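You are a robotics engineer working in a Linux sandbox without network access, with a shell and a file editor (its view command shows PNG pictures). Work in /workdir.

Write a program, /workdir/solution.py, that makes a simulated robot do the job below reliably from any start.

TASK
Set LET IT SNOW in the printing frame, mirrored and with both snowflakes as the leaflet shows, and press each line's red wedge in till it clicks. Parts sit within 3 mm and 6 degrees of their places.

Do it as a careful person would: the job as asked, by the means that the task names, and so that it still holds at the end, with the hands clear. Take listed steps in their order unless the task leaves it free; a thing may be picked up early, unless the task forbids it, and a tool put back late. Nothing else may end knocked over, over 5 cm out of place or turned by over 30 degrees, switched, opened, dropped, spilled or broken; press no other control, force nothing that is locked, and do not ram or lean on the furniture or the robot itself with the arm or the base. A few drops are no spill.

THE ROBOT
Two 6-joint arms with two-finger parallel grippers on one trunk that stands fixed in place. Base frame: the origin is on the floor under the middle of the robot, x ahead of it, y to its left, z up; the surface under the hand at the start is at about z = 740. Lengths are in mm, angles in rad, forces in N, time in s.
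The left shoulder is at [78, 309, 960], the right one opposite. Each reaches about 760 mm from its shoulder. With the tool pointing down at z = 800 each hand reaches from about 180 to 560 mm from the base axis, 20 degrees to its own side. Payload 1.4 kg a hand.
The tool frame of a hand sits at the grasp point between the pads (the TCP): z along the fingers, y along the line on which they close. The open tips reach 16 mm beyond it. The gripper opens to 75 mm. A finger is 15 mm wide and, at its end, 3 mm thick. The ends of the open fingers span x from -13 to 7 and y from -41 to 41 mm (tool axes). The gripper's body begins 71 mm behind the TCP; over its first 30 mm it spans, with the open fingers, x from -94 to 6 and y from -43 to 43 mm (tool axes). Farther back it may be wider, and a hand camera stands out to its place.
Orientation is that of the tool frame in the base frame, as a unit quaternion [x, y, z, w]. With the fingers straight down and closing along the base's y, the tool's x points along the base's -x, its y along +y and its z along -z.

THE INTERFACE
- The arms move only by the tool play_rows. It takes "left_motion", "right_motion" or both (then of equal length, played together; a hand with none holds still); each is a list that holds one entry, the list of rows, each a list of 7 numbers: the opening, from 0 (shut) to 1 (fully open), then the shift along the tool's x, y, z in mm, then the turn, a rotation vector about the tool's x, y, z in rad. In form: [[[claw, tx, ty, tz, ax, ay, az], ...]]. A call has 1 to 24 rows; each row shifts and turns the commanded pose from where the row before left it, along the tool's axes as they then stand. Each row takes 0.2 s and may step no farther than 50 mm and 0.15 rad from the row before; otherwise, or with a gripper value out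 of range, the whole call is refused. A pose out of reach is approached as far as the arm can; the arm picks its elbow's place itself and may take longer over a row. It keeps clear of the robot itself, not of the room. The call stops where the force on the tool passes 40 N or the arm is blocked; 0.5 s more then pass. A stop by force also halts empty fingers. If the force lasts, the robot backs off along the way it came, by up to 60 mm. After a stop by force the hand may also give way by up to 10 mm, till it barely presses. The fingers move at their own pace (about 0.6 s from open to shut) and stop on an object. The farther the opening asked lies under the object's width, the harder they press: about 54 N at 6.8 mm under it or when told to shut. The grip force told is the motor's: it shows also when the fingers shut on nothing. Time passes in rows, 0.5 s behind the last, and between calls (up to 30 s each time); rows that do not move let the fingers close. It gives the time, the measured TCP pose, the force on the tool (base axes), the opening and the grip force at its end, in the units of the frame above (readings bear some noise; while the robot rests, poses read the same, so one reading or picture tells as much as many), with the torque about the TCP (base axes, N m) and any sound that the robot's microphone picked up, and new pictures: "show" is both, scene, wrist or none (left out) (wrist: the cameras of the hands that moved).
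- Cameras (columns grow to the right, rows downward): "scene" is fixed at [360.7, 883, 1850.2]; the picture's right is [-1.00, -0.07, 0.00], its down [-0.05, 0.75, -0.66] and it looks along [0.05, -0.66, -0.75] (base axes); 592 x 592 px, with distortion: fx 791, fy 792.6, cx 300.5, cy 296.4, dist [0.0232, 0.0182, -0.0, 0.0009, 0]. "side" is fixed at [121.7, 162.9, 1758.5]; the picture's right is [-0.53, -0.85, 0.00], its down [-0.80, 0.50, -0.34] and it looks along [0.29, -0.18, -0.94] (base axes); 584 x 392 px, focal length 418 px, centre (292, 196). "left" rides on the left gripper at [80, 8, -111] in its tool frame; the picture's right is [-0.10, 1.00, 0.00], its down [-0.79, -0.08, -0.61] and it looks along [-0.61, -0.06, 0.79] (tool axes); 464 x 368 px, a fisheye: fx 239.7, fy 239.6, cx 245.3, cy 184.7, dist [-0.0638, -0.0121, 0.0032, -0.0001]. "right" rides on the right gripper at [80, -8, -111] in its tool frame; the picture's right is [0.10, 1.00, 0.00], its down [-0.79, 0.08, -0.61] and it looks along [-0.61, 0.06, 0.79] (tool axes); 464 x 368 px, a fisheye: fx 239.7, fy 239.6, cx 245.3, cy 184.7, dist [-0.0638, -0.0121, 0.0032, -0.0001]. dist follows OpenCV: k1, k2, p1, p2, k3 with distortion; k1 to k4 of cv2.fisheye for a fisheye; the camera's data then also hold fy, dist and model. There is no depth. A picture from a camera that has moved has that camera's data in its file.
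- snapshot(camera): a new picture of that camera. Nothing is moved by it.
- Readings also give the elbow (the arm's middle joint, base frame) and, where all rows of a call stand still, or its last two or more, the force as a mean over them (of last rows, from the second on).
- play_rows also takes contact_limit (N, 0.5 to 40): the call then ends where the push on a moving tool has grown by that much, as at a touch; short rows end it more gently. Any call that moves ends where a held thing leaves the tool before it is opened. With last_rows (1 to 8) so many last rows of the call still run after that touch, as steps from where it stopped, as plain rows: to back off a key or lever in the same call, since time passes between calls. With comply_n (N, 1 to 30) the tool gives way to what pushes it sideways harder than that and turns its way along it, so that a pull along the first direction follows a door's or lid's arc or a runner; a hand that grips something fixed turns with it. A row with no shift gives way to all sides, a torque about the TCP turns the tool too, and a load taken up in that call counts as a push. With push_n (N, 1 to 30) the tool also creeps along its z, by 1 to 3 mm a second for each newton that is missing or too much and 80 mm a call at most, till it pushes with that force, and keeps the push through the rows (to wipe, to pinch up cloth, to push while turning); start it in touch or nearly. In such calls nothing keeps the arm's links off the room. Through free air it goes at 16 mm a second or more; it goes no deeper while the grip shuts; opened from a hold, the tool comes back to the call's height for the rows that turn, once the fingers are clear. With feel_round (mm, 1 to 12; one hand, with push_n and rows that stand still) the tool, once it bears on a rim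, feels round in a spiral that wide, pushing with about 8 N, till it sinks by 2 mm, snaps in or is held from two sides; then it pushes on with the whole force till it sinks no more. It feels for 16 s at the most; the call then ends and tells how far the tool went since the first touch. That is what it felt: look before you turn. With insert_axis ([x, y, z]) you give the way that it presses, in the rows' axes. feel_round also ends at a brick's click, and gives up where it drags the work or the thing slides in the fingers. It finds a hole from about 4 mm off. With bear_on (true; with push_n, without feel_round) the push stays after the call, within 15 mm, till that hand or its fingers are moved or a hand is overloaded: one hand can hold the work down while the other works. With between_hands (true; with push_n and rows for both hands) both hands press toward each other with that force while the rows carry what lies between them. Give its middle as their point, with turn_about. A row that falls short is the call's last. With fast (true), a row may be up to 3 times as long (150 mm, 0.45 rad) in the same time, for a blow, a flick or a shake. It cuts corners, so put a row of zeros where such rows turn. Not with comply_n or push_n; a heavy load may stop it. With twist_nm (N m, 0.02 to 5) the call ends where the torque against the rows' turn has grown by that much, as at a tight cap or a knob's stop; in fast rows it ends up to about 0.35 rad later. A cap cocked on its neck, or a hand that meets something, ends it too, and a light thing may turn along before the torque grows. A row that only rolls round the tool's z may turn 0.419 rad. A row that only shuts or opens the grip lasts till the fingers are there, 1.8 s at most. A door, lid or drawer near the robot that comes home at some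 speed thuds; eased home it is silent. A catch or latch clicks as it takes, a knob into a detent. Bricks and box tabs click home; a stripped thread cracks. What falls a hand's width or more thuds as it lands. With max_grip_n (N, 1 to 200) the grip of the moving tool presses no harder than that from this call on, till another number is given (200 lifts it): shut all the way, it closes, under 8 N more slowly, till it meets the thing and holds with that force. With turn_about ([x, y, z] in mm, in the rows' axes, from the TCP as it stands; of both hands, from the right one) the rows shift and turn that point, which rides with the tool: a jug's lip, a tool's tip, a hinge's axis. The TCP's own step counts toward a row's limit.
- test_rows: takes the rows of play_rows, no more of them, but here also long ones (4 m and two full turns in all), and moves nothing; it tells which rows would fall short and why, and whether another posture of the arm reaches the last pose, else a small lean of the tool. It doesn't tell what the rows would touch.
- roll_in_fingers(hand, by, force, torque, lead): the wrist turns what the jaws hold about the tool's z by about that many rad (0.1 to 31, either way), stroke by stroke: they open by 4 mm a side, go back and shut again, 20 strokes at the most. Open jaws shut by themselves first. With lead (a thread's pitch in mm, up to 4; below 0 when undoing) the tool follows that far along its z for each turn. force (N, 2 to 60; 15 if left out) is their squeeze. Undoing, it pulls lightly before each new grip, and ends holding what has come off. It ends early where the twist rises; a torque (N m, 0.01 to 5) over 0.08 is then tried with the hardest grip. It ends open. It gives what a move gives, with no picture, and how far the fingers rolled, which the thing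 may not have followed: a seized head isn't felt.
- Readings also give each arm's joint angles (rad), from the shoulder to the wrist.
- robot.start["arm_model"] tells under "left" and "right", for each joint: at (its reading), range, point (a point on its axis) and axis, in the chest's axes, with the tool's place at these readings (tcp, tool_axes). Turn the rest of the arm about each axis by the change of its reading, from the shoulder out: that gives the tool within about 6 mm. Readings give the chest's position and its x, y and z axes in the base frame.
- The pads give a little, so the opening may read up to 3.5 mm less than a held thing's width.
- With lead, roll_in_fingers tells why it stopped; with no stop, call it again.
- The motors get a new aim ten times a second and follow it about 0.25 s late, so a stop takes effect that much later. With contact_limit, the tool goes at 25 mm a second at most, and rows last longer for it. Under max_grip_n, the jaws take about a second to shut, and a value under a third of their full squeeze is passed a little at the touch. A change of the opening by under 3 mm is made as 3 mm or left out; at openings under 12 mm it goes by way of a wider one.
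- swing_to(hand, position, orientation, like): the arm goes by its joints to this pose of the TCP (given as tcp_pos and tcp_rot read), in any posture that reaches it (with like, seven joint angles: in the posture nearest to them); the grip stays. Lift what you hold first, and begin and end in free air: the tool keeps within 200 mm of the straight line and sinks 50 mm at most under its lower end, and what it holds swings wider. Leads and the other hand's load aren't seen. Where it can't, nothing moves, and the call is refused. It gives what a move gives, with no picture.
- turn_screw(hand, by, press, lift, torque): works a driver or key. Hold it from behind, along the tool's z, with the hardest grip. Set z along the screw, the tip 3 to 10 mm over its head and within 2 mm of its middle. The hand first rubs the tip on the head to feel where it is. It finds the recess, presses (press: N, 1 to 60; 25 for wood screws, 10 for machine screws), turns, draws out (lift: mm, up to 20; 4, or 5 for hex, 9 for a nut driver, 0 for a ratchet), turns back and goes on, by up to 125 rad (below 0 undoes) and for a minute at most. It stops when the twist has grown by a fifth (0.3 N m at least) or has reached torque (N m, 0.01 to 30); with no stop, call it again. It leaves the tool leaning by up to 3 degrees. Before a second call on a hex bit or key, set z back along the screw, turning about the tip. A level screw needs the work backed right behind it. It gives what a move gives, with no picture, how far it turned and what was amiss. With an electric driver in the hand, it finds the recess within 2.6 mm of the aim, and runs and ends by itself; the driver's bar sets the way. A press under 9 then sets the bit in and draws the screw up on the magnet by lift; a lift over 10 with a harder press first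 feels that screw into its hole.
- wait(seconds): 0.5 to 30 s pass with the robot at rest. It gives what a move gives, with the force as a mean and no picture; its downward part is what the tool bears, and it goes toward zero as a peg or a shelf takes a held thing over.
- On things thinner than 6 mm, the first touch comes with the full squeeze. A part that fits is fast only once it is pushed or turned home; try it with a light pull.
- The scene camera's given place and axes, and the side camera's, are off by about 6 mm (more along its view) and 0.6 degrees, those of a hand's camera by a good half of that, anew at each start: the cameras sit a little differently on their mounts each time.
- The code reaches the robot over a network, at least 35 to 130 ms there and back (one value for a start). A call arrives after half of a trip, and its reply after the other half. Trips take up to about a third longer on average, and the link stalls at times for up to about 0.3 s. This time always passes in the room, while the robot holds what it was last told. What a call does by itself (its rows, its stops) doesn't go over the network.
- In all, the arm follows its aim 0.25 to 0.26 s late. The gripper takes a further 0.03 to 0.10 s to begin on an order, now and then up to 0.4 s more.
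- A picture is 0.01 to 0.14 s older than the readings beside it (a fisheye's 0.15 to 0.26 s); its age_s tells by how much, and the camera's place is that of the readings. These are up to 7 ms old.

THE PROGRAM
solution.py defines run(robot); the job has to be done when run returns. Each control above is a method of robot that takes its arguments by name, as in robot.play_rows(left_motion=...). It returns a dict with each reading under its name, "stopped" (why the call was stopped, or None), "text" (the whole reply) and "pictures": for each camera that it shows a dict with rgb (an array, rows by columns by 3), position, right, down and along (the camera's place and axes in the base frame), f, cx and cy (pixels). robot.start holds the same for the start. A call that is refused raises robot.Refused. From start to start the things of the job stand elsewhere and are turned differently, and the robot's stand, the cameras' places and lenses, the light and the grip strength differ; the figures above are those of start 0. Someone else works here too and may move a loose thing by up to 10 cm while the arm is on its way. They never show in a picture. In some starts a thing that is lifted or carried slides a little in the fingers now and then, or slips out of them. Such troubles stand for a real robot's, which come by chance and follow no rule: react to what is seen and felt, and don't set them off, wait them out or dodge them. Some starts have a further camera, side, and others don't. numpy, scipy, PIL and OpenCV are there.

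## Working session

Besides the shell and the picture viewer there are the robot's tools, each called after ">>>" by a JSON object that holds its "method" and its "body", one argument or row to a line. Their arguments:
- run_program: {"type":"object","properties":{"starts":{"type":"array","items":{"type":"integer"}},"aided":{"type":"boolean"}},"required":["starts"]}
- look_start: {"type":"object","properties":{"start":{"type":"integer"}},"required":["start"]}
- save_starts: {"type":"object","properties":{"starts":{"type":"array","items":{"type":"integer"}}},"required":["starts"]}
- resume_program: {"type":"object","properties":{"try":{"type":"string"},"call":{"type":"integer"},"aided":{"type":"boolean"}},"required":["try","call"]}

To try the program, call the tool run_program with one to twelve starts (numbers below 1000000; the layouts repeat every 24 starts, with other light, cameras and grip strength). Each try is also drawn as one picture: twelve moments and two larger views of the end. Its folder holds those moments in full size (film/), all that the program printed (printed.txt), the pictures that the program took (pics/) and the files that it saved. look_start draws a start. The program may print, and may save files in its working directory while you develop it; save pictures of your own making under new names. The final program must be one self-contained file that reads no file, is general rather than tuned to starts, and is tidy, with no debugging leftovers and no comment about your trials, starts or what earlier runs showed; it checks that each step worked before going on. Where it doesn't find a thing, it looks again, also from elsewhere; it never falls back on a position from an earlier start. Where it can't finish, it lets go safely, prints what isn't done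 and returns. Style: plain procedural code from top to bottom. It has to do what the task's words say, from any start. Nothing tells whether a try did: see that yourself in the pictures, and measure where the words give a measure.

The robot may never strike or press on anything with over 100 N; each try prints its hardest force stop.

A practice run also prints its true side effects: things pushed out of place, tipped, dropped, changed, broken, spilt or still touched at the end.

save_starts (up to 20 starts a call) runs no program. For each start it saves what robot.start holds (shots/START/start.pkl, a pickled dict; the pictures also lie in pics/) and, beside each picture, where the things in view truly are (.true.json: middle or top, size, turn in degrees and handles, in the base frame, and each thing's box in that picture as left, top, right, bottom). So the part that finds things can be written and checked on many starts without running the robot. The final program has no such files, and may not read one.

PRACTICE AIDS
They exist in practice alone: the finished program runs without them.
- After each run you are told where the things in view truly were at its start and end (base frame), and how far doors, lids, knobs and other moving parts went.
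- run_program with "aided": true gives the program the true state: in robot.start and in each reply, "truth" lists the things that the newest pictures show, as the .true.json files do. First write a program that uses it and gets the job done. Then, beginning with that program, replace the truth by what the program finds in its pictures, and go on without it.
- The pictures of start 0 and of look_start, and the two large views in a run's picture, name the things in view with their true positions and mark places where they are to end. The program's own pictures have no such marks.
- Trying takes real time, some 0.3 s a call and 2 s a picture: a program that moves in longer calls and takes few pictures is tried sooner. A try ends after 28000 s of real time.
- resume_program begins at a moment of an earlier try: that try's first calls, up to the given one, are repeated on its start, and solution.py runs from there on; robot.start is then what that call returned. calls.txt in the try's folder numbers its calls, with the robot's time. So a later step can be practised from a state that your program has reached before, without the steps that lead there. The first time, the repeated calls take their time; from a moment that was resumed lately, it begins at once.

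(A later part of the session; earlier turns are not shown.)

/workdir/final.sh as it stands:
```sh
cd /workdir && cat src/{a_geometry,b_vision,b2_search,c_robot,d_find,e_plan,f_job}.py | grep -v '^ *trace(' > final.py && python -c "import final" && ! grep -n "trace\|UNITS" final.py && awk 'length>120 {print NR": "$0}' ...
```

View /workdir/runs/022_start94/film.png

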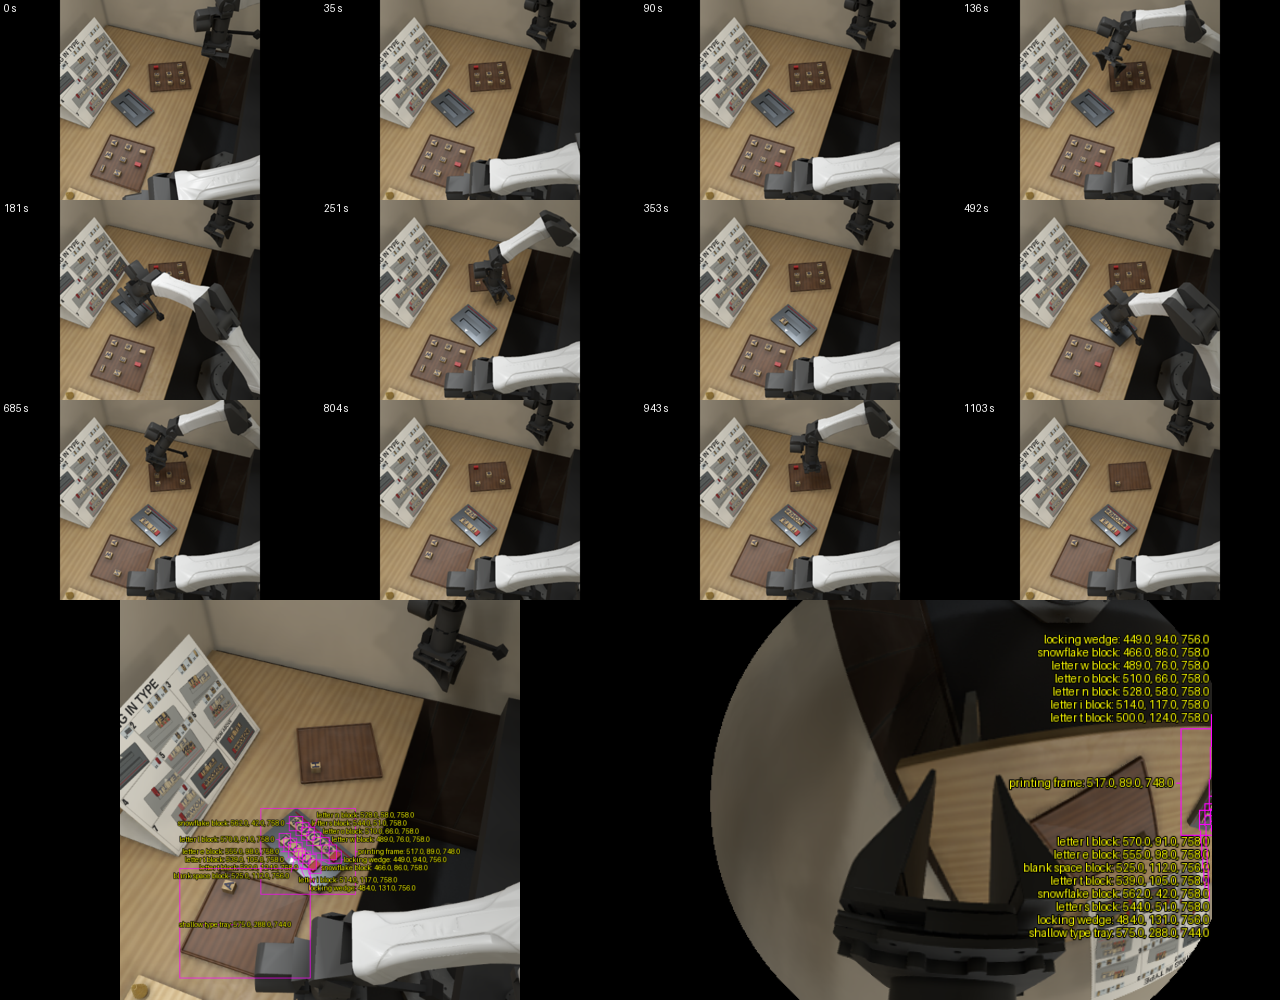

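```bash
cd /workdir && awk -F'[][]' '$2>=148 && $2<=185' runs/022_start48/trace.txt | cut -c1-170 | grep -v "ident\|plate\|find" | head -60; echo; awk -F'[][]' '$2>=145 && $2<=160' runs/022_start89/trace.txt | cut -c1-170 | head -40
```

```text
[148] edge [-10.51   0.03   0.32] [-0.2   0.68  0.11] F [ 1.87 -0.51  2.7 ]
[149] edge [2.36 0.04 4.37] [-0.12 -0.87 -0.06] F [ 4.83 -1.28  1.5 ]
[153] part T11 (0.76, 0.07, (2.1), ([-0.5 ,  0.1 ,  0.39, -0.07,  0.88,  0.49]))
[153] ===== pick _ _7 left 2.6
[157] part _7 (0.64, 0.02, (1.1), ([-0.61, -0.31, -1.76, -0.23,  1.32, -0.12]))
[159] part _7 (0.5, 0.03, (2.1), ([-1.9 ,  0.51, -0.42,  0.16,  1.4 , -0.29]))
[159] pick off [  0.5   -0.18 -18.19  -0.17  -0.     0.17]
[161] part _7 (0.36, 0.14, (7.4), ([ 1.86, -0.07,  1.97,  0.11,  4.72,  0.05]))
[161] RETRY pick
[165] part #2 (0.84, 0.02, (1.0), ([ 0.68, -0.11,  0.68, -1.68,  0.06, -0.17]))
[165] part N3 (0.83, 0.05, (0.6), ([-0.06,  0.11, -0.1 ,  0.24, -0.97,  0.29]))
[165] part *5 (0.77, 0.09, (1.1), ([-0.02,  1.46,  1.68,  0.51, -0.04, -0.19]))
[165] part A8 (0.83, 0.07, (2.2), ([-0.64, -4.45,  4.98,  1.35,  0.35,  0.4 ]))
[165] part I9 (0.81, 0.05, (1.8), ([-0.36, -0.31,  0.12,  0.79, -0.55,  0.5 ]))
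[165] part _19 (0.73, 0.02, (0.2), ([-0.03, -0.07, -0.85, -0.72,  0.17, -0.07]))
[168] part #2 (0.83, 0.01, (1.4), ([ 0.62,  0.5 , -0.09, -1.67, -1.1 , -0.13]))
[168] part *5 (0.78, 0.1, (3.6), ([-0.82,  2.49,  3.4 ,  2.15,  2.26, -0.36]))
[168] part W6 (0.8, 0.06, (0.5), ([-1.71, -0.61,  1.54,  0.4 , -0.69,  0.11]))
[168] part A8 (0.84, 0.05, (0.8), ([ 0.44, -2.7 ,  3.  ,  1.13,  0.01, -0.03]))
[168] part I9 (0.79, 0.06, (2.0), ([ 1.  ,  0.74, -1.62,  0.59, -0.5 ,  0.14]))
[168] part _19 (0.72, 0.02, (1.5), ([ 0.08, -0.42, -0.55, -0.44, -1.08, -0.55]))
[171] part #2 (0.85, 0.02, (0.9), ([ 0.74,  0.01,  1.54, -0.17,  1.4 ,  0.27]))
[171] part N3 (0.83, 0.09, (1.7), ([ 0.07, -0.27, -0.08, -0.37, -2.32,  0.15]))
[171] part *5 (0.81, 0.07, (1.9), ([ 0.65,  0.77,  1.34,  0.01, -1.28,  0.47]))
[171] part W6 (0.84, 0.05, (0.6), ([ 0.47, -0.03, -0.68, -0.23, -0.24, -0.34]))
[171] part A8 (0.85, 0.05, (0.8), ([-0.47, -0.89,  1.08, -0.12, -0.84,  0.32]))
[171] part I9 (0.83, 0.06, (2.9), ([ 2.55,  0.35, -3.  ,  1.46, -0.15,  0.54]))
[171] part _19 (0.74, 0.02, (0.4), ([-0.19,  0.01, -0.87, -0.51,  0.41, -0.03]))
[171] ===== pick _ _19 left 4.9
[174] part _19 (0.57, 0.05, (3.7), ([ 0.8 , -0.09, -0.94, -1.11,  0.19,  1.03]))
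[174] part _19 (0.58, 0.05, (0.7), ([ 0.12, -0.05, -1.43, -0.28,  0.24,  0.17]))
[176] part _19 (0.55, 0.05, (4.8), ([-3.13,  0.47, -0.96, -0.35,  3.53, -0.11]))
[176] pick off [  1.3    1.01 -19.15   0.42  -0.16  -0.3 ]
[178] part _19 (0.55, 0.08, (3.8), ([ 2.93, -0.27,  0.8 , -0.79,  2.95,  0.16]))
[178] pick off [-1.3   0.21 -0.11 -0.02 -0.03  0.23]
[179] width 22.8 [ 1.3   0.   -0.11  0.    0.03 -0.  ]
[180] --- deliver 2.3 1
[184] insert _ over -1.0 entry -6.5 tilt 40 [-0.51  0.68  1.62  0.17  0.26  0.53]
[184] part _19 (0.63, 0.2, (2.4), ([-3.64, -0.06, -1.36,  0.24,  0.08, -0.03]))
[184] held unseen _19

[145] --- deliver 0.0 -1
[149] insert _ over -2.3 entry -6.6 tilt 0 [-0.82  0.72  1.43  0.87 -0.08  0.96]
[149] held _14 0.05 -0.1
[149] find frame [(0.9)] ((1.8), ([-0.82,  0.96, -0.19,  0.1 , -0.15,  0.08]))
[149] plate frame ((0.9), (0.9), ([-0.76,  0.94, -0.18,  0.18, -0.07,  0.07]))
[151] plate frame ((0.9), (1.6), ([ 0.59,  0.74,  0.43,  0.02, -0.08,  0.  ]))
[154] held _14 0.06 0.1
[154] plate frame ((0.92), (0.8), ([ 0.24,  0.73,  0.09,  0.05,  0.03, -0.06]))
[154] edge [-5.41  2.3  16.3 ] [ 7.68 -0.13 -0.  ] F [-0.54 -1.28  0.  ]
[156] held _14 0.05 0.1
[156] plate frame ((0.91), (0.5), ([ 0.17, -0.32,  0.1 , -0.09, -0.05,  0.01]))
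[156] edge [-7.55  5.35 16.34] [ 8.38  0.33 -0.03] F [0.73 0.6  0.5 ]
[157] edge [-7.1   3.11 10.29] [7.7  0.18 0.  ] F [-0.45 -1.17  3.8 ]
[157] RETRY
```

```bash
cd /workdir && bash final.sh && sed -n 70,420p final.py
```

```text
1976 final.py
    return shift(0, 0, z) @ T


def inv(T):
    return pose(T[:3, :3].T, -T[:3, :3].T @ T[:3, 3])


def apply(T, points):
    return np.asarray(points) @ T[:3, :3].T + T[:3, 3]


def twist(step):
    return pose(Rotation.from_rotvec(step[3:]).as_matrix(), step[:3])


def between(A, B):
    """The shift and rotation vector, in A's axes, that lead from A to B."""
    D = inv(A) @ B
    return np.r_[D[:3, 3], Rotation.from_matrix(D[:3, :3]).as_rotvec()]


def heading(T):
    return np.arctan2(T[1, 0], T[0, 0])


def wrap(angle):
    return (angle + np.pi) % (2 * np.pi) - np.pi


# ---------------------------------------------------------------- the arms' kinematics

SIDE = {'left': 1, 'right': -1}
DOWN = np.diag([-1.0, 1, -1])
LOW_STOP = np.array([-2.6, -1.53, 0.3, -1.53, -1.53, -2.06])
HIGH_STOP = np.array([2.6, 2.06, 3.05, 1.53, 1.53, 2.06])
WRIST_TO_TCP = np.array([44, 0, 166.27])
CAMERA = np.array([80, 0, -111])

# The front, half the length and the top of the shelf that carries the arms, and points of the tool that have to
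# keep off it: on the fingers, the gripper's body, the camera and its line of sight.
SHELF = np.array([160, 420, 860])
HULL = np.array([(x, side * y, z) for side in (1, -1) for x, y, z in (
    (0, 25, 16), (6, 30, -13), (-25, 30, -13), (6, 43, -44), (-22, 43, -44), (-50, 43, -40), (-50, 14, -40),
    (-44, 43, -71), (-94, 43, -71), (-94, 14, -71), (100, 20, -100), (65, 20, -95), (55, 10, -78), (45, 10, -62),
    (35, 10, -48), (25, 10, -35))])


def shoulder(hand):
    return np.array([60.0, 300 * SIDE[hand], 960])


def forward(hand, q):
    """The tool's pose at the angles q: base, shoulder, elbow, wrist pitch, wrist side and roll."""
    R = rz(q[0])
    p = shoulder(hand) + R @ [20, 0, 0]
    for angle, link in ((q[1], [0, 0, 264]), (q[2] - np.pi / 2, [245, 0, 60]), (q[3] - np.pi / 2, [0, 0, -74])):
        R = R @ ry(angle)
        p = p + R @ link
    R = R @ rx(q[4]) @ rz(q[5]) @ DOWN
    return pose(R, p + R @ WRIST_TO_TCP)


def inverse(hand, T):
    """The angles for a tool pose, or for an array of them; for one too far, those of the arm stretched toward it."""
    x, y, z = np.moveaxis(T[..., :3, 3] - T[..., :3, :3] @ WRIST_TO_TCP - shoulder(hand), -1, 0)
    base = np.arctan2(y, x)
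    M = np.moveaxis(T[..., :3, :3] @ DOWN, (-2, -1), (0, 1))
    ahead, across = np.cos(base) * M[0] + np.sin(base) * M[1], np.cos(base) * M[1] - np.sin(base) * M[0]
    pitch = np.arctan2(ahead[2], M[2, 2])
    r, z = np.hypot(x, y) - 20 + 74 * np.sin(pitch), z + 74 * np.cos(pitch)
    a, b, d = 264, np.hypot(245, 60), np.hypot(r, z)
    upper = np.arctan2(r, z) - np.arccos(np.clip((a * a + d * d - b * b) / (2 * a * d), -1, 1))
    elbow = np.pi - np.arccos(np.clip((a * a + b * b - d * d) / (2 * a * b), -1, 1)) + np.arctan2(60, 245)
    return np.stack([base, upper, elbow, pitch + np.pi - upper - elbow, -np.arcsin(across[2]),
                     np.arctan2(across[0], across[1])], -1)


def shelf_room(T):
    """How far the tool keeps off the shelf on its way down to a pose, or to each of an array."""
    near, room = T[..., 0, 3] < SHELF[0] + 150, np.full(T.shape[:-2], 99.0)
    points = T[near][:, :3] @ np.c_[HULL, np.ones(len(HULL))].T
    room[near] = (abs(points) - SHELF[:, None]).max(1).min(1)
    return room


def jacobian(hand, q, point=(0, 0, 0)):
    """How each joint shifts a point of the tool and turns the tool, in the base's axes."""
    T = forward(hand, q)
    J = np.zeros((6, 6))
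    for i, step in enumerate(np.eye(6) * 1e-5):
        U = forward(hand, q + step)
        turn = U[:3, :3] @ T[:3, :3].T
        J[:, i] = np.r_[apply(U, point) - apply(T, point), turn[2, 1], turn[0, 2], turn[1, 0]] / 1e-5
    return J


# ---------------------------------------------------------------- cameras

def camera_pose(pic):
    return pose(np.array([pic['right'], pic['down'], pic['along']]).T, pic['position'])


def project(pic, points):
    x, y, z = points[..., 0], points[..., 1], points[..., 2]
    k = pic.get('dist', (0, 0, 0, 0, 0))
    if pic.get('model') == 'fisheye':
        r = np.hypot(x, y) + 1e-9
        t = np.minimum(np.arctan2(r, z), 1.6)
        scale = t * np.polyval([k[3], k[2], k[1], k[0], 1], t * t) / r
        a, b = x * scale, y * scale
    else:
        a, b = x / z, y / z
        r2 = a * a + b * b
        scale = np.polyval([k[4], k[1], k[0], 1], r2)
        a, b = (a * scale + 2 * k[2] * a * b + k[3] * (r2 + 2 * a * a),
                b * scale + 2 * k[3] * a * b + k[2] * (r2 + 2 * b * b))
    return np.stack([pic['cx'] + pic['f'] * a, pic['cy'] + pic.get('fy', pic['f']) * b], -1)


def rays(pic, pixels):
    """The directions in which pixels of a hand's camera look."""
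    a, b = (pixels[..., 0] - pic['cx']) / pic['f'], (pixels[..., 1] - pic['cy']) / pic['fy']
    r = np.hypot(a, b) + 1e-9
    k, t = pic['dist'], np.linspace(0, 1.6, 400)
    t = np.interp(r, t * np.polyval([k[3], k[2], k[1], k[0], 1], t * t), t)
    return np.stack([a / r * np.sin(t), b / r * np.sin(t), np.cos(t)], -1)


def sample(image, pixels, how=cv2.INTER_CUBIC):
    return cv2.remap(image, pixels[..., 0].astype(np.float32), pixels[..., 1].astype(np.float32), how)


def flow(pic, T, points):
    """How the points' pixels move as their owner, at T in the camera's axes, shifts and turns."""
    now = project(pic, apply(T, points))
    return np.stack([(project(pic, apply(T @ twist(s), points)) - now) / 1e-4 for s in np.eye(6) * 1e-4], -1)


def along_lines(lines, spacing):
    """Points along polylines, and the lines' directions there."""
    points, directions = [], []
    for line in lines:
        line = np.array(line, float)
        for a, b in zip(line[:-1], line[1:]):
            length = np.linalg.norm(b - a)
            n = max(2, int(length / spacing))
            points.append(a + np.outer((np.arange(n) + 0.5) / n, b - a))
            directions.append(np.tile((b - a) / length, (n, 1)))
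    return np.vstack(points), np.vstack(directions)


def edge_axes(pic, T, points, directions):
    """Pixels of edge points, with unit vectors along and across the edge."""
    pixels = project(pic, apply(T, points))
    along = project(pic, apply(T, points + 0.1 * directions)) - pixels
    along /= np.linalg.norm(along, axis=1, keepdims=True) + 1e-9
    return pixels, along, along[:, ::-1] * [-1, 1]


def profiles(image, pixels, along, across, offsets):
    line = pixels[:, None] + offsets[:, None] * across[:, None]
    return sum(sample(image, line + k * along[:, None]) for k in (-1.5, -0.5, 0.5, 1.5)) / 4


# ---------------------------------------------------------------- the fingers in a hand's picture

def finger_outline(opening, side):
    y = opening / 2
    return np.array([(6, y + 20.5, -44), (6, y + 7.5, -12.85), (6, y + 2.7, 13.8), (6, y, 13.8), (-7.4, y, 13.8),
                     (-49.2, y + 1.9, -36)]) * [1, side, 1]


def fit_mount(shots, mount):
    """Where the camera truly sits on the tool, and its blur, from (picture, opening) pairs that show the fingers."""
    prior = 1 / np.array([2.5, 2.5, 4.5, 0.005, 0.005, 0.005]) ** 2
    error = np.zeros(6)
    for reach in (12, 8, 4, 3, 2, 2):
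        offsets = np.arange(-4 * reach - 20, 4 * reach + 21) / 4
        slopes, misses, weights, widths = [], [], [], []
        for pic, opening in shots:
            points, directions = along_lines([finger_outline(opening, -1)[::-1], finger_outline(opening, 1)], 3)
            view = inv(mount @ twist(error))
            pixels, along, across = edge_axes(pic, view, points, directions)
            grey = profiles(pic['rgb'].astype(np.float32).mean(2), pixels, along / 2, across, offsets)
            climb = gaussian_filter1d(grey, 3, axis=1, order=1)
            rough = (climb / (grey + 20))[:, 20:-20].argmax(1) + 20
            k = np.clip((climb * (abs(offsets - offsets[rough, None]) < 1.3)).argmax(1), 16, len(offsets) - 17)
            row = np.arange(len(k))
            a, b, c = climb[row, k - 1], climb[row, k], climb[row, k + 1]
            misses.append(offsets[k] + np.clip((a - c) / (8 * (a - 2 * b + c) - 1e-9), -0.2, 0.2))
            weights.append(np.clip(b / 4, 0, 1) ** 2)
            widths.append(((grey[row, k + 16] - grey[row, k - 16]) / (4 * np.sqrt(2 * np.pi) * b + 1e-9))[b > 2])
            moved = [project(pic, apply(twist(-s) @ view, points)) - pixels for s in np.eye(6) * 1e-4]
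            slopes.append(np.stack([(m * across).sum(1) / 1e-4 for m in moved], 1))
        J, off, weight = np.vstack(slopes), np.concatenate(misses), np.concatenate(weights)
        step = np.zeros(6)
        for scale in np.geomspace(reach / 2, reach / 7, 6):
            w = weight / (1 + ((off - J @ step) / scale) ** 2) * 3 / np.sqrt(len(shots))
            step = np.linalg.solve(J.T @ (J * w[:, None]) + np.diag(prior), J.T @ (w * off) - prior * error)
        error += step
    return mount @ twist(error), float(np.clip(1.25 * np.median(np.concatenate(widths)) - 0.35, 0.55, 1.4))


def clear_view(pic, T, opening):
    """The pixels that show the room: inside the lens's circle, and not the fingers of the tool at T."""
    v, u = np.indices(pic['rgb'].shape[:2])
    hidden = np.zeros(v.shape, np.uint8)
    for side in (-1, 1):
        line = finger_outline(opening, side)
        root = [(6, side * opening / 2, -62), (6, side * (opening / 2 + 24), -62), line[0]]
        for corners in (np.vstack([line, (-49, line[-1, 1], -62), root]), np.vstack([line[:4], root])):
            outline = project(pic, apply(T, along_lines([corners], 1.5)[0]))
            cv2.fillPoly(hidden, [np.int32(outline * 8)], 1, shift=3)
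    hidden = cv2.dilate(hidden, cv2.getStructuringElement(cv2.MORPH_ELLIPSE, (5, 5)))
    clear = (hidden == 0) & (np.hypot(u - pic['cx'], v - pic['cy']) < 0.95 * pic['f']) & (v < pic['cy'] + 62)
    clear[:2] = clear[:, :2] = clear[:, -2:] = False
    return clear.astype(np.uint8)


# ---------------------------------------------------------------- the frame and the trays, by their edges

def rectangle(y, half_x, half_y, z):
    return [(sx * half_x, y + sy * half_y, z) for sx, sy in ((-1, -1), (1, -1), (1, 1), (-1, 1), (-1, -1))]


def hollows(kind):
    """The recesses of the frame or a tray: middle y, half length, half width and depth."""
    if kind == 'frame':
        return [(y, end, SLOT_SIDE, SLOT_DEPTH) for y, end in zip(SLOT_Y, SLOT_END)]
    return [(0, TRAY[0] - TRAY_RIM, TRAY[1] - TRAY_RIM, TRAY_DEPTH)]


def plate_edges(kind):
    x, y, z = FRAME if kind == 'frame' else TRAY
    lines = [rectangle(0, x, y, 0), rectangle(0, x, y, -z)]
    for middle, a, b, depth in hollows(kind):
        lines += [rectangle(middle, a, b, 0), rectangle(middle, a, b, -depth)]
    if kind == 'frame':
        lines += [rectangle(-47.3, 87.7, 1.8, 0), [(-8, 42.4, 0), (8, 42.4, 0), (0, 55.1, 0), (-8, 42.4, 0)]]
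    return along_lines(lines, 3.5)


def cast_plate(kind, eye, ways):
    """How far rays from the eye go till they meet the frame or tray, and a number for the face that they meet."""
    x, y, z = FRAME if kind == 'frame' else TRAY
    a, b = ([-x, -y, -z] - eye) / ways, ([x, y, 0] - eye) / ways
    near = np.minimum(a, b)
    reach = near.max(-1)
    hit = (reach <= np.maximum(a, b).min(-1)) & (reach > 0)
    face = np.where(hit, 1 + near.argmax(-1), 0)
    px, py = eye[0] + ways[..., 0] * reach, eye[1] + ways[..., 1] * reach
    top = face == 3
    if kind == 'frame':
        face[top & (abs(py + 47.3) < 1.8) & (abs(px) < 87.7)] = 4
        face[top & (py > 42.4) & (abs(px) < 0.63 * (55.1 - py))] = 5
    for middle, a, b, depth in hollows(kind):
        inside = top & (abs(px) < a) & (abs(py - middle) < b)
        far = np.maximum(([-a, middle - b, -depth] - eye) / ways[inside], ([a, middle + b, 1] - eye) / ways[inside])
        reach[inside] = far.min(-1)
        face[inside] = np.where(far.argmin(-1) == 2, 7, 6)
    return np.where(hit, reach, np.inf), face


def match_edges(pic, clear, kind, T, reach):
    """For each edge point in view, how well the faces around it explain the picture at each offset across it."""
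    points, directions = plate_edges(kind)
    back = inv(T)
    eye = back[:3, 3]
    pixels, along, across = edge_axes(pic, T, points, directions)
    distance = np.linalg.norm(points - eye, axis=1)
    ways = (points - eye) / distance[:, None]
    shown = cast_plate(kind, eye, ways)[0] > distance - 1
    if kind == 'frame':
        # Seen from low down, the far outline is easily taken for the edge of something behind it.
        shown &= (ways[:, 2] < -0.7) | (abs(points + 0.1 * ways)[:, :2] < FRAME[:2]).all(1) | (points[:, 2] < 0)
    shown &= sample(clear, pixels[:, None] + np.array([-4, 0, 4])[:, None] * across[:, None], cv2.INTER_NEAREST).all(1)
    if shown.sum() < 30:
        return None
    points, pixels, along, across = points[shown], pixels[shown], along[shown], across[shown]
    fine = np.arange(-36, 37) / 6
    face = cast_plate(kind, eye, rays(pic, pixels[:, None] + fine[:, None] * across[:, None]) @ back[:3, :3].T)[1]
    band = np.c_[np.zeros(len(face), int), np.cumsum(face[:, 1:] != face[:, :-1], 1)]
    band = np.clip(band - band[:, 36:37] + 2, 0, 4)
    basis = gaussian_filter1d((band[..., None] == np.arange(5)).astype(float), 5.4, axis=1, mode='nearest')[:, 9:-9:3]
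    window = np.cos(fine[9:-9:3] / 5.5 * np.pi / 2) ** 2
    window /= window.sum()
    basis = (basis - (basis * window[:, None]).sum(1, keepdims=True)) * np.sqrt(window)[:, None]
    offsets = np.arange(-2 * reach - 9, 2 * reach + 10) / 2
    seen = profiles(pic['rgb'].astype(np.float32), pixels, along, across, offsets)
    seen = np.lib.stride_tricks.sliding_window_view(seen, len(window), axis=1)
    seen = (seen - (seen * window).sum(-1, keepdims=True)) * np.sqrt(window)
    share = seen @ basis[:, None]
    gram = np.linalg.inv(basis.transpose(0, 2, 1) @ basis + 0.002 * np.eye(5))
    score = ((share @ gram[:, None]) * share).sum((2, 3)) / ((seen * seen).sum((2, 3)) + 30)
    offsets = offsets[9:-9]
    score *= sample(clear, pixels[:, None] + offsets[:, None] * across[:, None], cv2.INTER_NEAREST)
    return np.einsum('nkj,nk->nj', flow(pic, T, points), across), offsets, np.exp(12 * (score - 1))


def pull_edges(J, offsets, likely, step, home, prior, scales):
    """Moves a pose step onto the best offsets near it. Gives the step, its information and the share that fits."""
    for scale in scales:
        now = J @ step
        near = likely * np.exp(-0.5 * ((offsets - now[:, None]) / scale) ** 2)
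        total = near.sum(1) + 1e-12
        weight = total / (total + 0.05)
        w = weight / max(scale, 0.8) ** 2
        info = J.T @ (J * w[:, None])
        step = step + np.linalg.solve(info + prior, J.T @ (w * (near @ offsets / total - now)) - prior @ (step - home))
    return step, info, weight.mean()


def fit_plate(pic, clear, kind, guess, spread, start=None):
    """The frame's or a tray's pose in the camera's axes, its information and the share of edges that fit."""
    prior, T = np.linalg.inv(spread), start
    if start is None:
        table = match_edges(pic, clear, kind, guess, 20)
        if table is None:
            return None
        J, offsets, likely = table
        tries = np.random.default_rng(0).standard_normal((3000, 6)) @ np.linalg.cholesky(spread).T
        tries *= np.linspace(0.3, 2, len(tries))[:, None]
        broad = np.log(0.02 + gaussian_filter1d(likely, 3, axis=1))
        column = np.clip(np.rint((tries @ J.T - offsets[0]) * 2).astype(int), 0, len(offsets) - 1)
        best = np.argsort(-broad[np.arange(len(J)), column].sum(1))[:12]
        steps = [pull_edges(*table, s, 0, prior, (2.5, 2, 1.5, 1.2, 1, 0.8, 0.6)) for s in tries[best]]
        T = guess @ twist(max(steps, key=lambda s: s[2] - 0.001 * s[0] @ prior @ s[0])[0])
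    for reach, scales in ((5, (2, 1.5, 1.2, 1, 0.8, 0.8)), (2, (1, 0.8, 0.7, 0.6, 0.6, 0.6))):
        table = match_edges(pic, clear, kind, T, reach)
        if table is None:
            return None
        step, info, share = pull_edges(*table, np.zeros(6), between(T, guess), prior, scales)
        T = T @ twist(step)
    return T, info, share


# ---------------------------------------------------------------- the parts, by drawing them

def strokes(kind):
    """The middle lines of a block's mirrored sign, seen from above."""
    a, b = WIDTH[kind] / 2 - 3.1, 8.05
    twig = [[(0, 0), (0, 9.25)], [(-2.3, 7.25), (0, 4.8), (2.3, 7.25)]]
    hook = [(5.2 * np.cos(t), 4.5 + 3.5 * np.sin(t)) for t in np.linspace(2.9, -0.55, 12)]
    return {'L': [[(a, b), (a, -b), (-a, -b)]],
            'E': [[(-a, b), (a, b), (a, -b), (-a, -b)], [(a, 0), (-3.1, 0)]],
            'T': [[(-a, b), (a, b)], [(0, b), (0, -b)]],
            'I': [[(-a, b), (a, b)], [(0, b), (0, -b)], [(-a, -b), (a, -b)]],
            'S': [hook + [(-x, -y) for x, y in hook[::-1]]],
            'N': [[(-a, b), (-a, -b), (a, b), (a, -b)]],
            'O': [[(a * np.cos(t), b * np.sin(t)) for t in np.linspace(0, 2 * np.pi, 25)]],
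            'W': [[(-a, b), (-a / 2, -b), (0, 4.4), (a / 2, -b), (a, b)]],
```

```bash
cd /workdir && sed -n 421,712p final.py; grep -n "open(\|pickle\|import \|truth\|start [0-9]\|trial\|debug" final.py
```

```text
            'H': [[(-a, b), (-a, -b)], [(a, b), (a, -b)], [(-a, 0), (a, 0)]],
            'A': [[(-a, -b), (0, b), (a, -b)], [(-4.5, -2.85), (4.5, -2.85)]],
            '*': [np.array(line) @ rz(i * np.pi / 3)[:2, :2] for i in range(6) for line in twig]}.get(kind, [])


def draw_sign(kind):
    """A block's sign as a picture of 20 pixels to the mm."""
    sign = np.zeros((641, 641), np.uint8)
    for line in strokes(kind):
        cv2.polylines(sign, [np.int32((np.array(line) + 16) * 320)], False, 1, 34 if kind == '*' else 59, shift=4)
    return sign


SIGNS = {kind: draw_sign(kind) for kind in WIDTH}
# How yellow and how red a part's faces are, in light or shade: its sides across x and y, its top, and its sign.
WOOD = np.float32([(0.26, 0.1), (0.26, 0.1), (0.19, 0.07), (-0.12, 0), (-0.15, -0.02)])
RED = np.float32([(0, 0.55), (0, 0.55), (0, 0.5), (0, 0.55), (0, 0)])


def tints(rgb):
    """How yellow, how red and how bright pixels are."""
    r, g, b = np.moveaxis(rgb, -1, 0)
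    return np.stack([(g - b) / (g + b + 12), (r - g) / (r + g + 12), np.log(r + g + b + 30)], -1)


def part_corners(kind, tall=None):
    levels = (-(tall or height(kind)), 0 if kind in '_#' else RELIEF / 2)
    return np.array([(x * WIDTH[kind] / 2, y * DEPTH / 2, z) for x in (-1, 1) for y in (-1, 1) for z in levels])


def cut_patch(pic, clear, pixels, margin, fine):
    """The part of a picture around some pixels, with fine x fine rays for each pixel of it."""
    size = clear.shape[::-1]
    u0, v0 = np.clip(np.int32(pixels.min(0) - margin), 0, size)
    u1, v1 = np.clip(np.int32(pixels.max(0) + margin + 1), 0, size)
    if min(u1 - u0, v1 - v0) < 12:
        return None
    v, u = np.mgrid[fine * v0:fine * v1, fine * u0:fine * u1]
    ways = rays(pic, (np.stack([u, v], -1) - (fine - 1) / 2) / fine).astype(np.float32)
    return {'rays': np.ascontiguousarray(ways.transpose(2, 0, 1)), 'corner': (u0, v0), 'fine': fine,
            'rgb': pic['rgb'][v0:v1, u0:u1].astype(np.float32), 'clear': clear[v0:v1, u0:u1] > 0}


def draw_part(patch, kind, T, tall, blur):
    """For each pixel, the shares of background and of the part's five faces, and the point of the part it shows."""
    back = inv(T).astype(np.float32)
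    eye, ways = back[:3, 3], np.tensordot(back[:3, :3], patch['rays'], 1) + np.float32(1e-9)
    low, high = np.float32([-WIDTH[kind] / 2, -DEPTH / 2, -tall]), np.float32([WIDTH[kind] / 2, DEPTH / 2, 0])
    a, b = (low - eye)[:, None, None] / ways, (high - eye)[:, None, None] / ways
    near, far = np.minimum(a, b), np.maximum(a, b).min(0)
    reach = near.max(0)
    face = np.where(reach == near[2], 3, np.where(reach == near[1], 2, 1))
    for side in (-1, 1) * (kind == '#'):
        normal = np.float32([side * TAPER[1], 0, -TAPER[0]])
        toward = np.tensordot(normal, ways, 1) + np.float32(1e-9)
        cut = (normal @ np.float32([side * high[0], 0, TAPER[1] - height(kind)] - eye)) / toward
        face[(toward < 0) & (cut > reach)] = 4
        reach = np.where(toward < 0, np.maximum(reach, cut), reach)
        far = np.where(toward > 0, np.minimum(far, cut), far)
    face *= reach < far
    if kind not in '_#':
        for level in range(4):
            drop = np.float32(20 * (RELIEF * level / 3 - eye[2]))
            x, y = ways[:2] / ways[2] * drop + (20 * eye[:2, None, None] + 320)
            face[cv2.remap(SIGNS[kind], x, y, cv2.INTER_NEAREST) > 0] = 4 + level // 3
    size, fine = patch['clear'].shape[::-1], patch['fine']
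    cover = np.dstack([cv2.resize(np.float32(face == i), size, interpolation=cv2.INTER_AREA) for i in range(6)])
    cover = cv2.GaussianBlur(cover, (0, 0), blur)
    cover = 1.75 * cover - 0.75 * cv2.GaussianBlur(cover, (0, 0), 1.1)
    points = eye + (ways * reach)[:, fine // 2::fine, fine // 2::fine].transpose(1, 2, 0)
    return cover, np.clip(points, low, high)


def likeness_map(small, large, kind, T, tall):
    """How like the large patch is a drawing of the part on the small one, for each place that this can slide to."""
    cover = np.maximum(draw_part(small, kind, T, tall, 1.1)[0], 0)
    cover[..., 0] *= cv2.dilate(np.uint8(cover[..., 0] < 0.5), np.ones((5, 5), np.uint8))
    seen = np.float32(large['clear'])
    tint = tints(cv2.GaussianBlur(large['rgb'], (0, 0), 0.7))
    around = np.median(tint[large['clear']], 0) if seen.any() else np.zeros(3, np.float32)
    tint = (tint - around) * seen[..., None]
    expected = np.vstack([(0, 0), (RED if kind == '#' else WOOD) - around[:2]]).astype(np.float32)
    drawing, use = cover @ expected, cover.sum(2)

    def total(image, kernel):
        return cv2.matchTemplate(np.ascontiguousarray(image), np.ascontiguousarray(kernel), cv2.TM_CCORR)

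    count = total(seen, use) + 1e-3
    both, theirs = total(tint[..., :2], drawing), total((tint[..., :2] ** 2).sum(2), use)
    ours = total(seen, (drawing ** 2).sum(2) / (use + 1e-6))
    for c in range(2):
        a, b = total(tint[..., c], use), total(seen, drawing[..., c])
        both, theirs, ours = both - a * b / count, theirs - a * a / count, ours - b * b / count
    by_tint = both / np.sqrt((np.maximum(theirs, 0) + 2e-4 * count) * (np.maximum(ours, 0) + 1e-4 * count))
    mean = total(tint[..., 2], use) ** 2 / count
    faces = [cover[..., i] for i in range(4)] + [cover[..., 4] + cover[..., 5]]
    by_faces = sum(total(tint[..., 2], face) ** 2 / (total(seen, face) + 1) for face in faces)
    by_light = np.clip((by_faces - mean) / (total(tint[..., 2] ** 2, use) - mean + 0.01 * count), 0, 1)
    return (0.6 * by_tint + 0.4 * np.sqrt(by_light)) * np.minimum(2.5 * count / (use.sum() + 1), 1)


def slide_part(pic, clear, kind, T, tall, reach):
    """Slides a drawing of the part over the picture by up to reach pixels. Gives the best pose and its likeness."""
    corners = project(pic, apply(T, part_corners(kind, tall)))
    small, large = cut_patch(pic, clear, corners, 3, 1), cut_patch(pic, clear, corners, 3 + reach, 1)
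    if small is None:
        return T, 0
    likeness = likeness_map(small, large, kind, T, tall)
    v, u = np.unravel_index(likeness.argmax(), likeness.shape)
    way = rays(pic, project(pic, T[:3, 3]) + np.array([u, v]) + large['corner'] - small['corner'])
    return pose(T[:3, :3], way * np.linalg.norm(T[:3, 3])), float(likeness[v, u])


def tents(shape, count):
    """Overlapping bumps on a count x count grid over an image."""
    v, u = (np.maximum(0, 1 - abs(np.linspace(0, count - 1, n)[:, None] - np.arange(count))) for n in shape)
    return (v[:, None, :, None] * u[None, :, None, :]).reshape(*shape, -1)


def fit_part(pic, clear, kind, guess, spread, blur, start=None, tall=None):
    """A part's pose in the camera's axes, its information and the share of the contrast that it leaves unexplained."""
    T, tall, prior = guess if start is None else start, tall or height(kind), np.linalg.inv(spread)
    patch = cut_patch(pic, clear, project(pic, apply(T, part_corners(kind, tall))), 7, 3)
    if patch is None:
        return None
    shape = patch['clear'].shape
    shading = [np.dstack([np.ones(shape), tents(shape, n)]) for n in (7, 3, 3, 4, 2, 3)]
    owner = np.repeat(np.arange(6), [s.shape[2] for s in shading])
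    ridge = np.diag(np.concatenate([np.r_[0.01, np.full(s.shape[2] - 1, 0.7)] for s in shading]))
    shading = np.dstack(shading)
    noise = 9 + (0.04 * cv2.GaussianBlur(patch['rgb'].max(2), (0, 0), 1.5)) ** 2
    for turn in range(12):
        cover, points = draw_part(patch, kind, T, tall, blur)
        use = (cv2.dilate(np.uint8(cover[..., 0] < 0.5), np.ones((7, 7), np.uint8)) > 0) & patch['clear']
        if use.sum() < 100:
            return None
        ramps, seen = shading[use], patch['rgb'][use]
        basis = cover[use][:, owner] * ramps
        weight = trust = noise[use].mean() / noise[use]
        for _ in range(2):
            weighted = basis.T * weight
            blend = np.linalg.solve(weighted @ basis + ridge, weighted)
            colours = blend @ seen
            rest = seen - basis @ colours
            error = (rest * rest).sum(1) * trust
            weight = trust / (1 + error / (8 * np.median(error) + 1))
        F = flow(pic, T, points[use])
        down, right = ((slope[use][:, owner] * ramps) @ colours for slope in np.gradient(cover, axis=(0, 1)))
        J = -(right[:, :, None] * F[:, None, 0] + down[:, :, None] * F[:, None, 1]).reshape(len(seen), -1)
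        J = (J - basis @ (blend @ J)).reshape(-1, 6)
        w = np.repeat(weight, 3) / (4 * np.mean(error * weight / trust))
        info = J.T @ (J * w[:, None])
        step = np.linalg.solve(info + prior, J.T @ (w * rest.ravel()) - prior @ between(guess, T))
        T = T @ twist(step)
        if turn > 0 and abs(step * [1, 1, 1, 15, 15, 15]).max() < 0.04:
            break
    contrast = (((seen - np.average(seen, 0, trust)) ** 2).sum(1) * trust).mean()
    return T, info, float(error.mean() / contrast)




# ---------------------------------------------------------------- searching pictures, seen from above

# The map of the table: its middle, its cells along each side and their size.
MAP, CELLS, CELL = np.array([450.0, -50, TABLE]), 351, 4


def from_above(pic, camera, clear, middle, size, pitch):
    """The level square of size x size cells around middle as the camera sees it, and the cells that it shows."""
    cells = (np.indices((size, size))[::-1].transpose(1, 2, 0) - size // 2) * pitch
    points = apply(inv(camera), np.dstack([cells, np.zeros((size, size))]) + middle)
    ahead = points[..., 2] > 0.4 * np.linalg.norm(points, axis=2)
    pixels = np.where(ahead[..., None], project(pic, points), -9)
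    shown = sample(clear, pixels, cv2.INTER_NEAREST) > 0
    return sample(pic['rgb'].astype(np.float32), pixels, cv2.INTER_LINEAR), shown


def turned(image, turn):
    middle = (len(image) - 1) / 2
    return cv2.warpAffine(image, cv2.getRotationMatrix2D((middle, middle), -turn / DEG, 1), image.shape[:2])


def peaks(scores, middle, pitch, spacing, least):
    """The best places in a stack of score maps, at least spacing mm from each other: (score, layer, position)."""
    best, found = scores.max(0), []
    while best.max() > least and len(found) < 14:
        v, u = np.unravel_index(best.argmax(), best.shape)
        found.append((float(best[v, u]), int(scores[:, v, u].argmax()),
                      middle + np.array([u - len(best) // 2, v - len(best) // 2, 0]) * pitch))
        cv2.circle(best, (int(u), int(v)), int(spacing / pitch), -1, -1)
    return found


def table_map(pic, camera, clear, z):
    """How much more yellow and red than the table's wood the map's cells look at a height, and which are shown."""
    rgb, shown = from_above(pic, camera, clear, MAP + [0, 0, z], CELLS, CELL)
    tint = tints(cv2.GaussianBlur(rgb, (0, 0), 0.8))
    if shown.any():
        tint -= np.median(tint[shown & (tint[..., 0] >= np.percentile(tint[shown, 0], 75))], 0)
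    return tint[..., 0], tint[..., 1], shown


def bare_table(views):
    """The map's cells at which some picture shows nothing but the table."""
    bare = np.zeros((CELLS, CELLS), np.uint8)
    for view in views:
        yellow, red, shown = table_map(*view, 0)
        wood = shown & (abs(yellow) < 0.07) & (abs(red - 0.6 * yellow) < 0.022)
        bare |= cv2.morphologyEx(cv2.medianBlur(np.uint8(wood), 5), cv2.MORPH_OPEN, np.ones((7, 7), np.uint8))
    return bare > 0


def find_plates(pic, camera, clear, kind):
    """Where the grey frame or brown trays seem to lie on the yellow table: (score, pose), best first."""
    half_x, half_y, tall = FRAME if kind == 'frame' else TRAY
    yellow, red, shown = table_map(pic, camera, clear, tall)
    if kind == 'frame':
        like = np.minimum(-yellow / 0.06 - 1, -red / 0.03 - 0.6)
    else:
        like = (red - 0.6 * yellow) / 0.025 - 0.6
    like = np.float32(np.where(shown, np.clip(like, 0, 1), 0.3))
    y, x = abs(np.mgrid[-42:43, -42:43]) * CELL
    beyond = np.maximum(x - half_x, y - half_y)
    inner, ring = np.float32(beyond < 0), np.float32((beyond > 2) & (beyond < 22))
    shape = inner / inner.sum() - ring / ring.sum()
    turns = np.arange(45) * 4 * DEG
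    scores = np.array([cv2.filter2D(like, -1, turned(shape, turn)) for turn in turns])
    return [(score, pose(rz(turns[i]), place)) for score, i, place in peaks(scores, MAP + [0, 0, tall], CELL, 120, 0.3)]


def find_spots(pic, camera, clear, middle):
    """The places within 200 mm of middle at which something of a part's size stands out from what it rests on."""
    middle, pitch = np.array([middle[0], middle[1], TABLE + 16]), 2
    rgb, shown = from_above(pic, camera, clear, middle, 201, pitch)
    tint, seen = tints(cv2.GaussianBlur(rgb, (0, 0), 0.6)) * np.float32([7, 9, 2.5]), np.float32(shown)[..., None]
    filling = cv2.GaussianBlur(tint * seen, (0, 0), 10) / (cv2.GaussianBlur(seen, (0, 0), 10)[..., None] + 1e-6)
    tint = np.where(shown[..., None], tint, filling) - np.median(tint[shown], 0) if shown.any() else 0 * tint
    usual = (np.float32(cv2.medianBlur(np.uint8(np.clip(128 + 40 * tint, 0, 255)), 27)) - 128) / 40
    odd = np.clip(2 * np.linalg.norm(tint - usual, axis=2) - 0.4, 0, 1) * shown
    radius = np.hypot(*np.mgrid[-16:17, -16:17]) * pitch
    inner, ring = np.float32(radius < 11), np.float32((radius > 25) & (radius < 32))
    scores = cv2.filter2D(odd, -1, inner / inner.sum() - ring / ring.sum())
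    return [place for _, _, place in peaks(scores[None], middle, pitch, 30, 0.3)]


def share_shown(pic, clear, kind, T):
    """How much of a part, at T in the camera's axes, lies in the clear pixels."""
    grid = np.random.default_rng(0).uniform([-0.5, -0.5, -1], [0.5, 0.5, 0], (1, 150, 3))
    points = apply(T, grid * [WIDTH[kind], DEPTH, height(kind)])
    return sample(clear, project(pic, points), cv2.INTER_NEAREST).mean()


def turned_alike(kind, A, B):
    return abs(wrap(heading(inv(A) @ B) * (1 if kind in ONE_WAY_UP else 2))) < 0.6


def identify(pic, camera, clear, foot, blur):
    """The kind of part that stands near the point foot and its pose in the camera's axes, or None."""
    def slide(kind, turn, foot, reach):
        guess = inv(camera) @ pose(rz(turn), foot + [0, 0, height(kind)])
        T, likeness = slide_part(pic, clear, kind, guess, height(kind), reach)
        return likeness, kind, turn, T

    def best_first(tries):
        return sorted(tries, key=lambda one: -one[0])

    tries = best_first(slide(kind, turn, foot, 13) for kind in '#_*I' for turn in np.arange(6) * 30 * DEG)
    likeness, kind, _, T = tries[0]
    if likeness < 0.42:
        return None
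    foot = apply(camera @ T, (0, 0, -height(kind)))
    tries = best_first(slide(kind, turn, foot, 4) for kind in '#_*H' for turn in np.arange(15) * 12 * DEG)
    turns = tries[0][2], next(turn for _, _, turn, _ in tries if abs(wrap(4 * (turn - tries[0][2]))) > 0.7)
    tries = best_first(slide(kind, turn + quarter * np.pi / 2, foot, 10) for turn in turns for kind in WIDTH
                       for quarter in range(4 if kind in ONE_WAY_UP else 2))
    spread, found = np.diag(np.array([4, 4, 1.5, 2 * DEG, 2 * DEG, 8 * DEG]) ** 2), []
    for likeness, kind, _, T in tries[:7]:
        fit = likeness > max(0.52, tries[0][0] - 0.1) and fit_part(pic, clear, kind, T, spread, blur)
        if fit:
            found.append((fit[2], slide_part(pic, clear, kind, fit[0], height(kind), 1)[1], kind, fit[0]))
    found.sort(key=lambda one: one[0] - 0.3 * one[1])
    if not found:
        return None
    error, likeness, kind, T = found[0]
    rival = min((one[0] for one in found if one[2] != kind or not turned_alike(kind, T, one[3])), default=1)
    sure = error < min(0.15, 0.8 * rival - 0.004) and likeness - error > (0.55 if kind in '_*' else 0.62)
    return (kind, T) if sure and share_shown(pic, clear, kind, T) > 0.8 else None
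# ---------------------------------------------------------------- what is known of the arms and the things

# An arm's true angles are its readings, plus a fixed offset, a part that wanders as it moves, backlash and sag.
OFFSET, WANDER, BACKLASH, SAG, STAND = slice(0, 6), slice(6, 12), slice(12, 18), slice(18, 24), slice(24, 27)
6:import cv2
7:import numpy as np
8:from scipy.ndimage import gaussian_filter1d
9:from scipy.spatial.transform import Rotation
```

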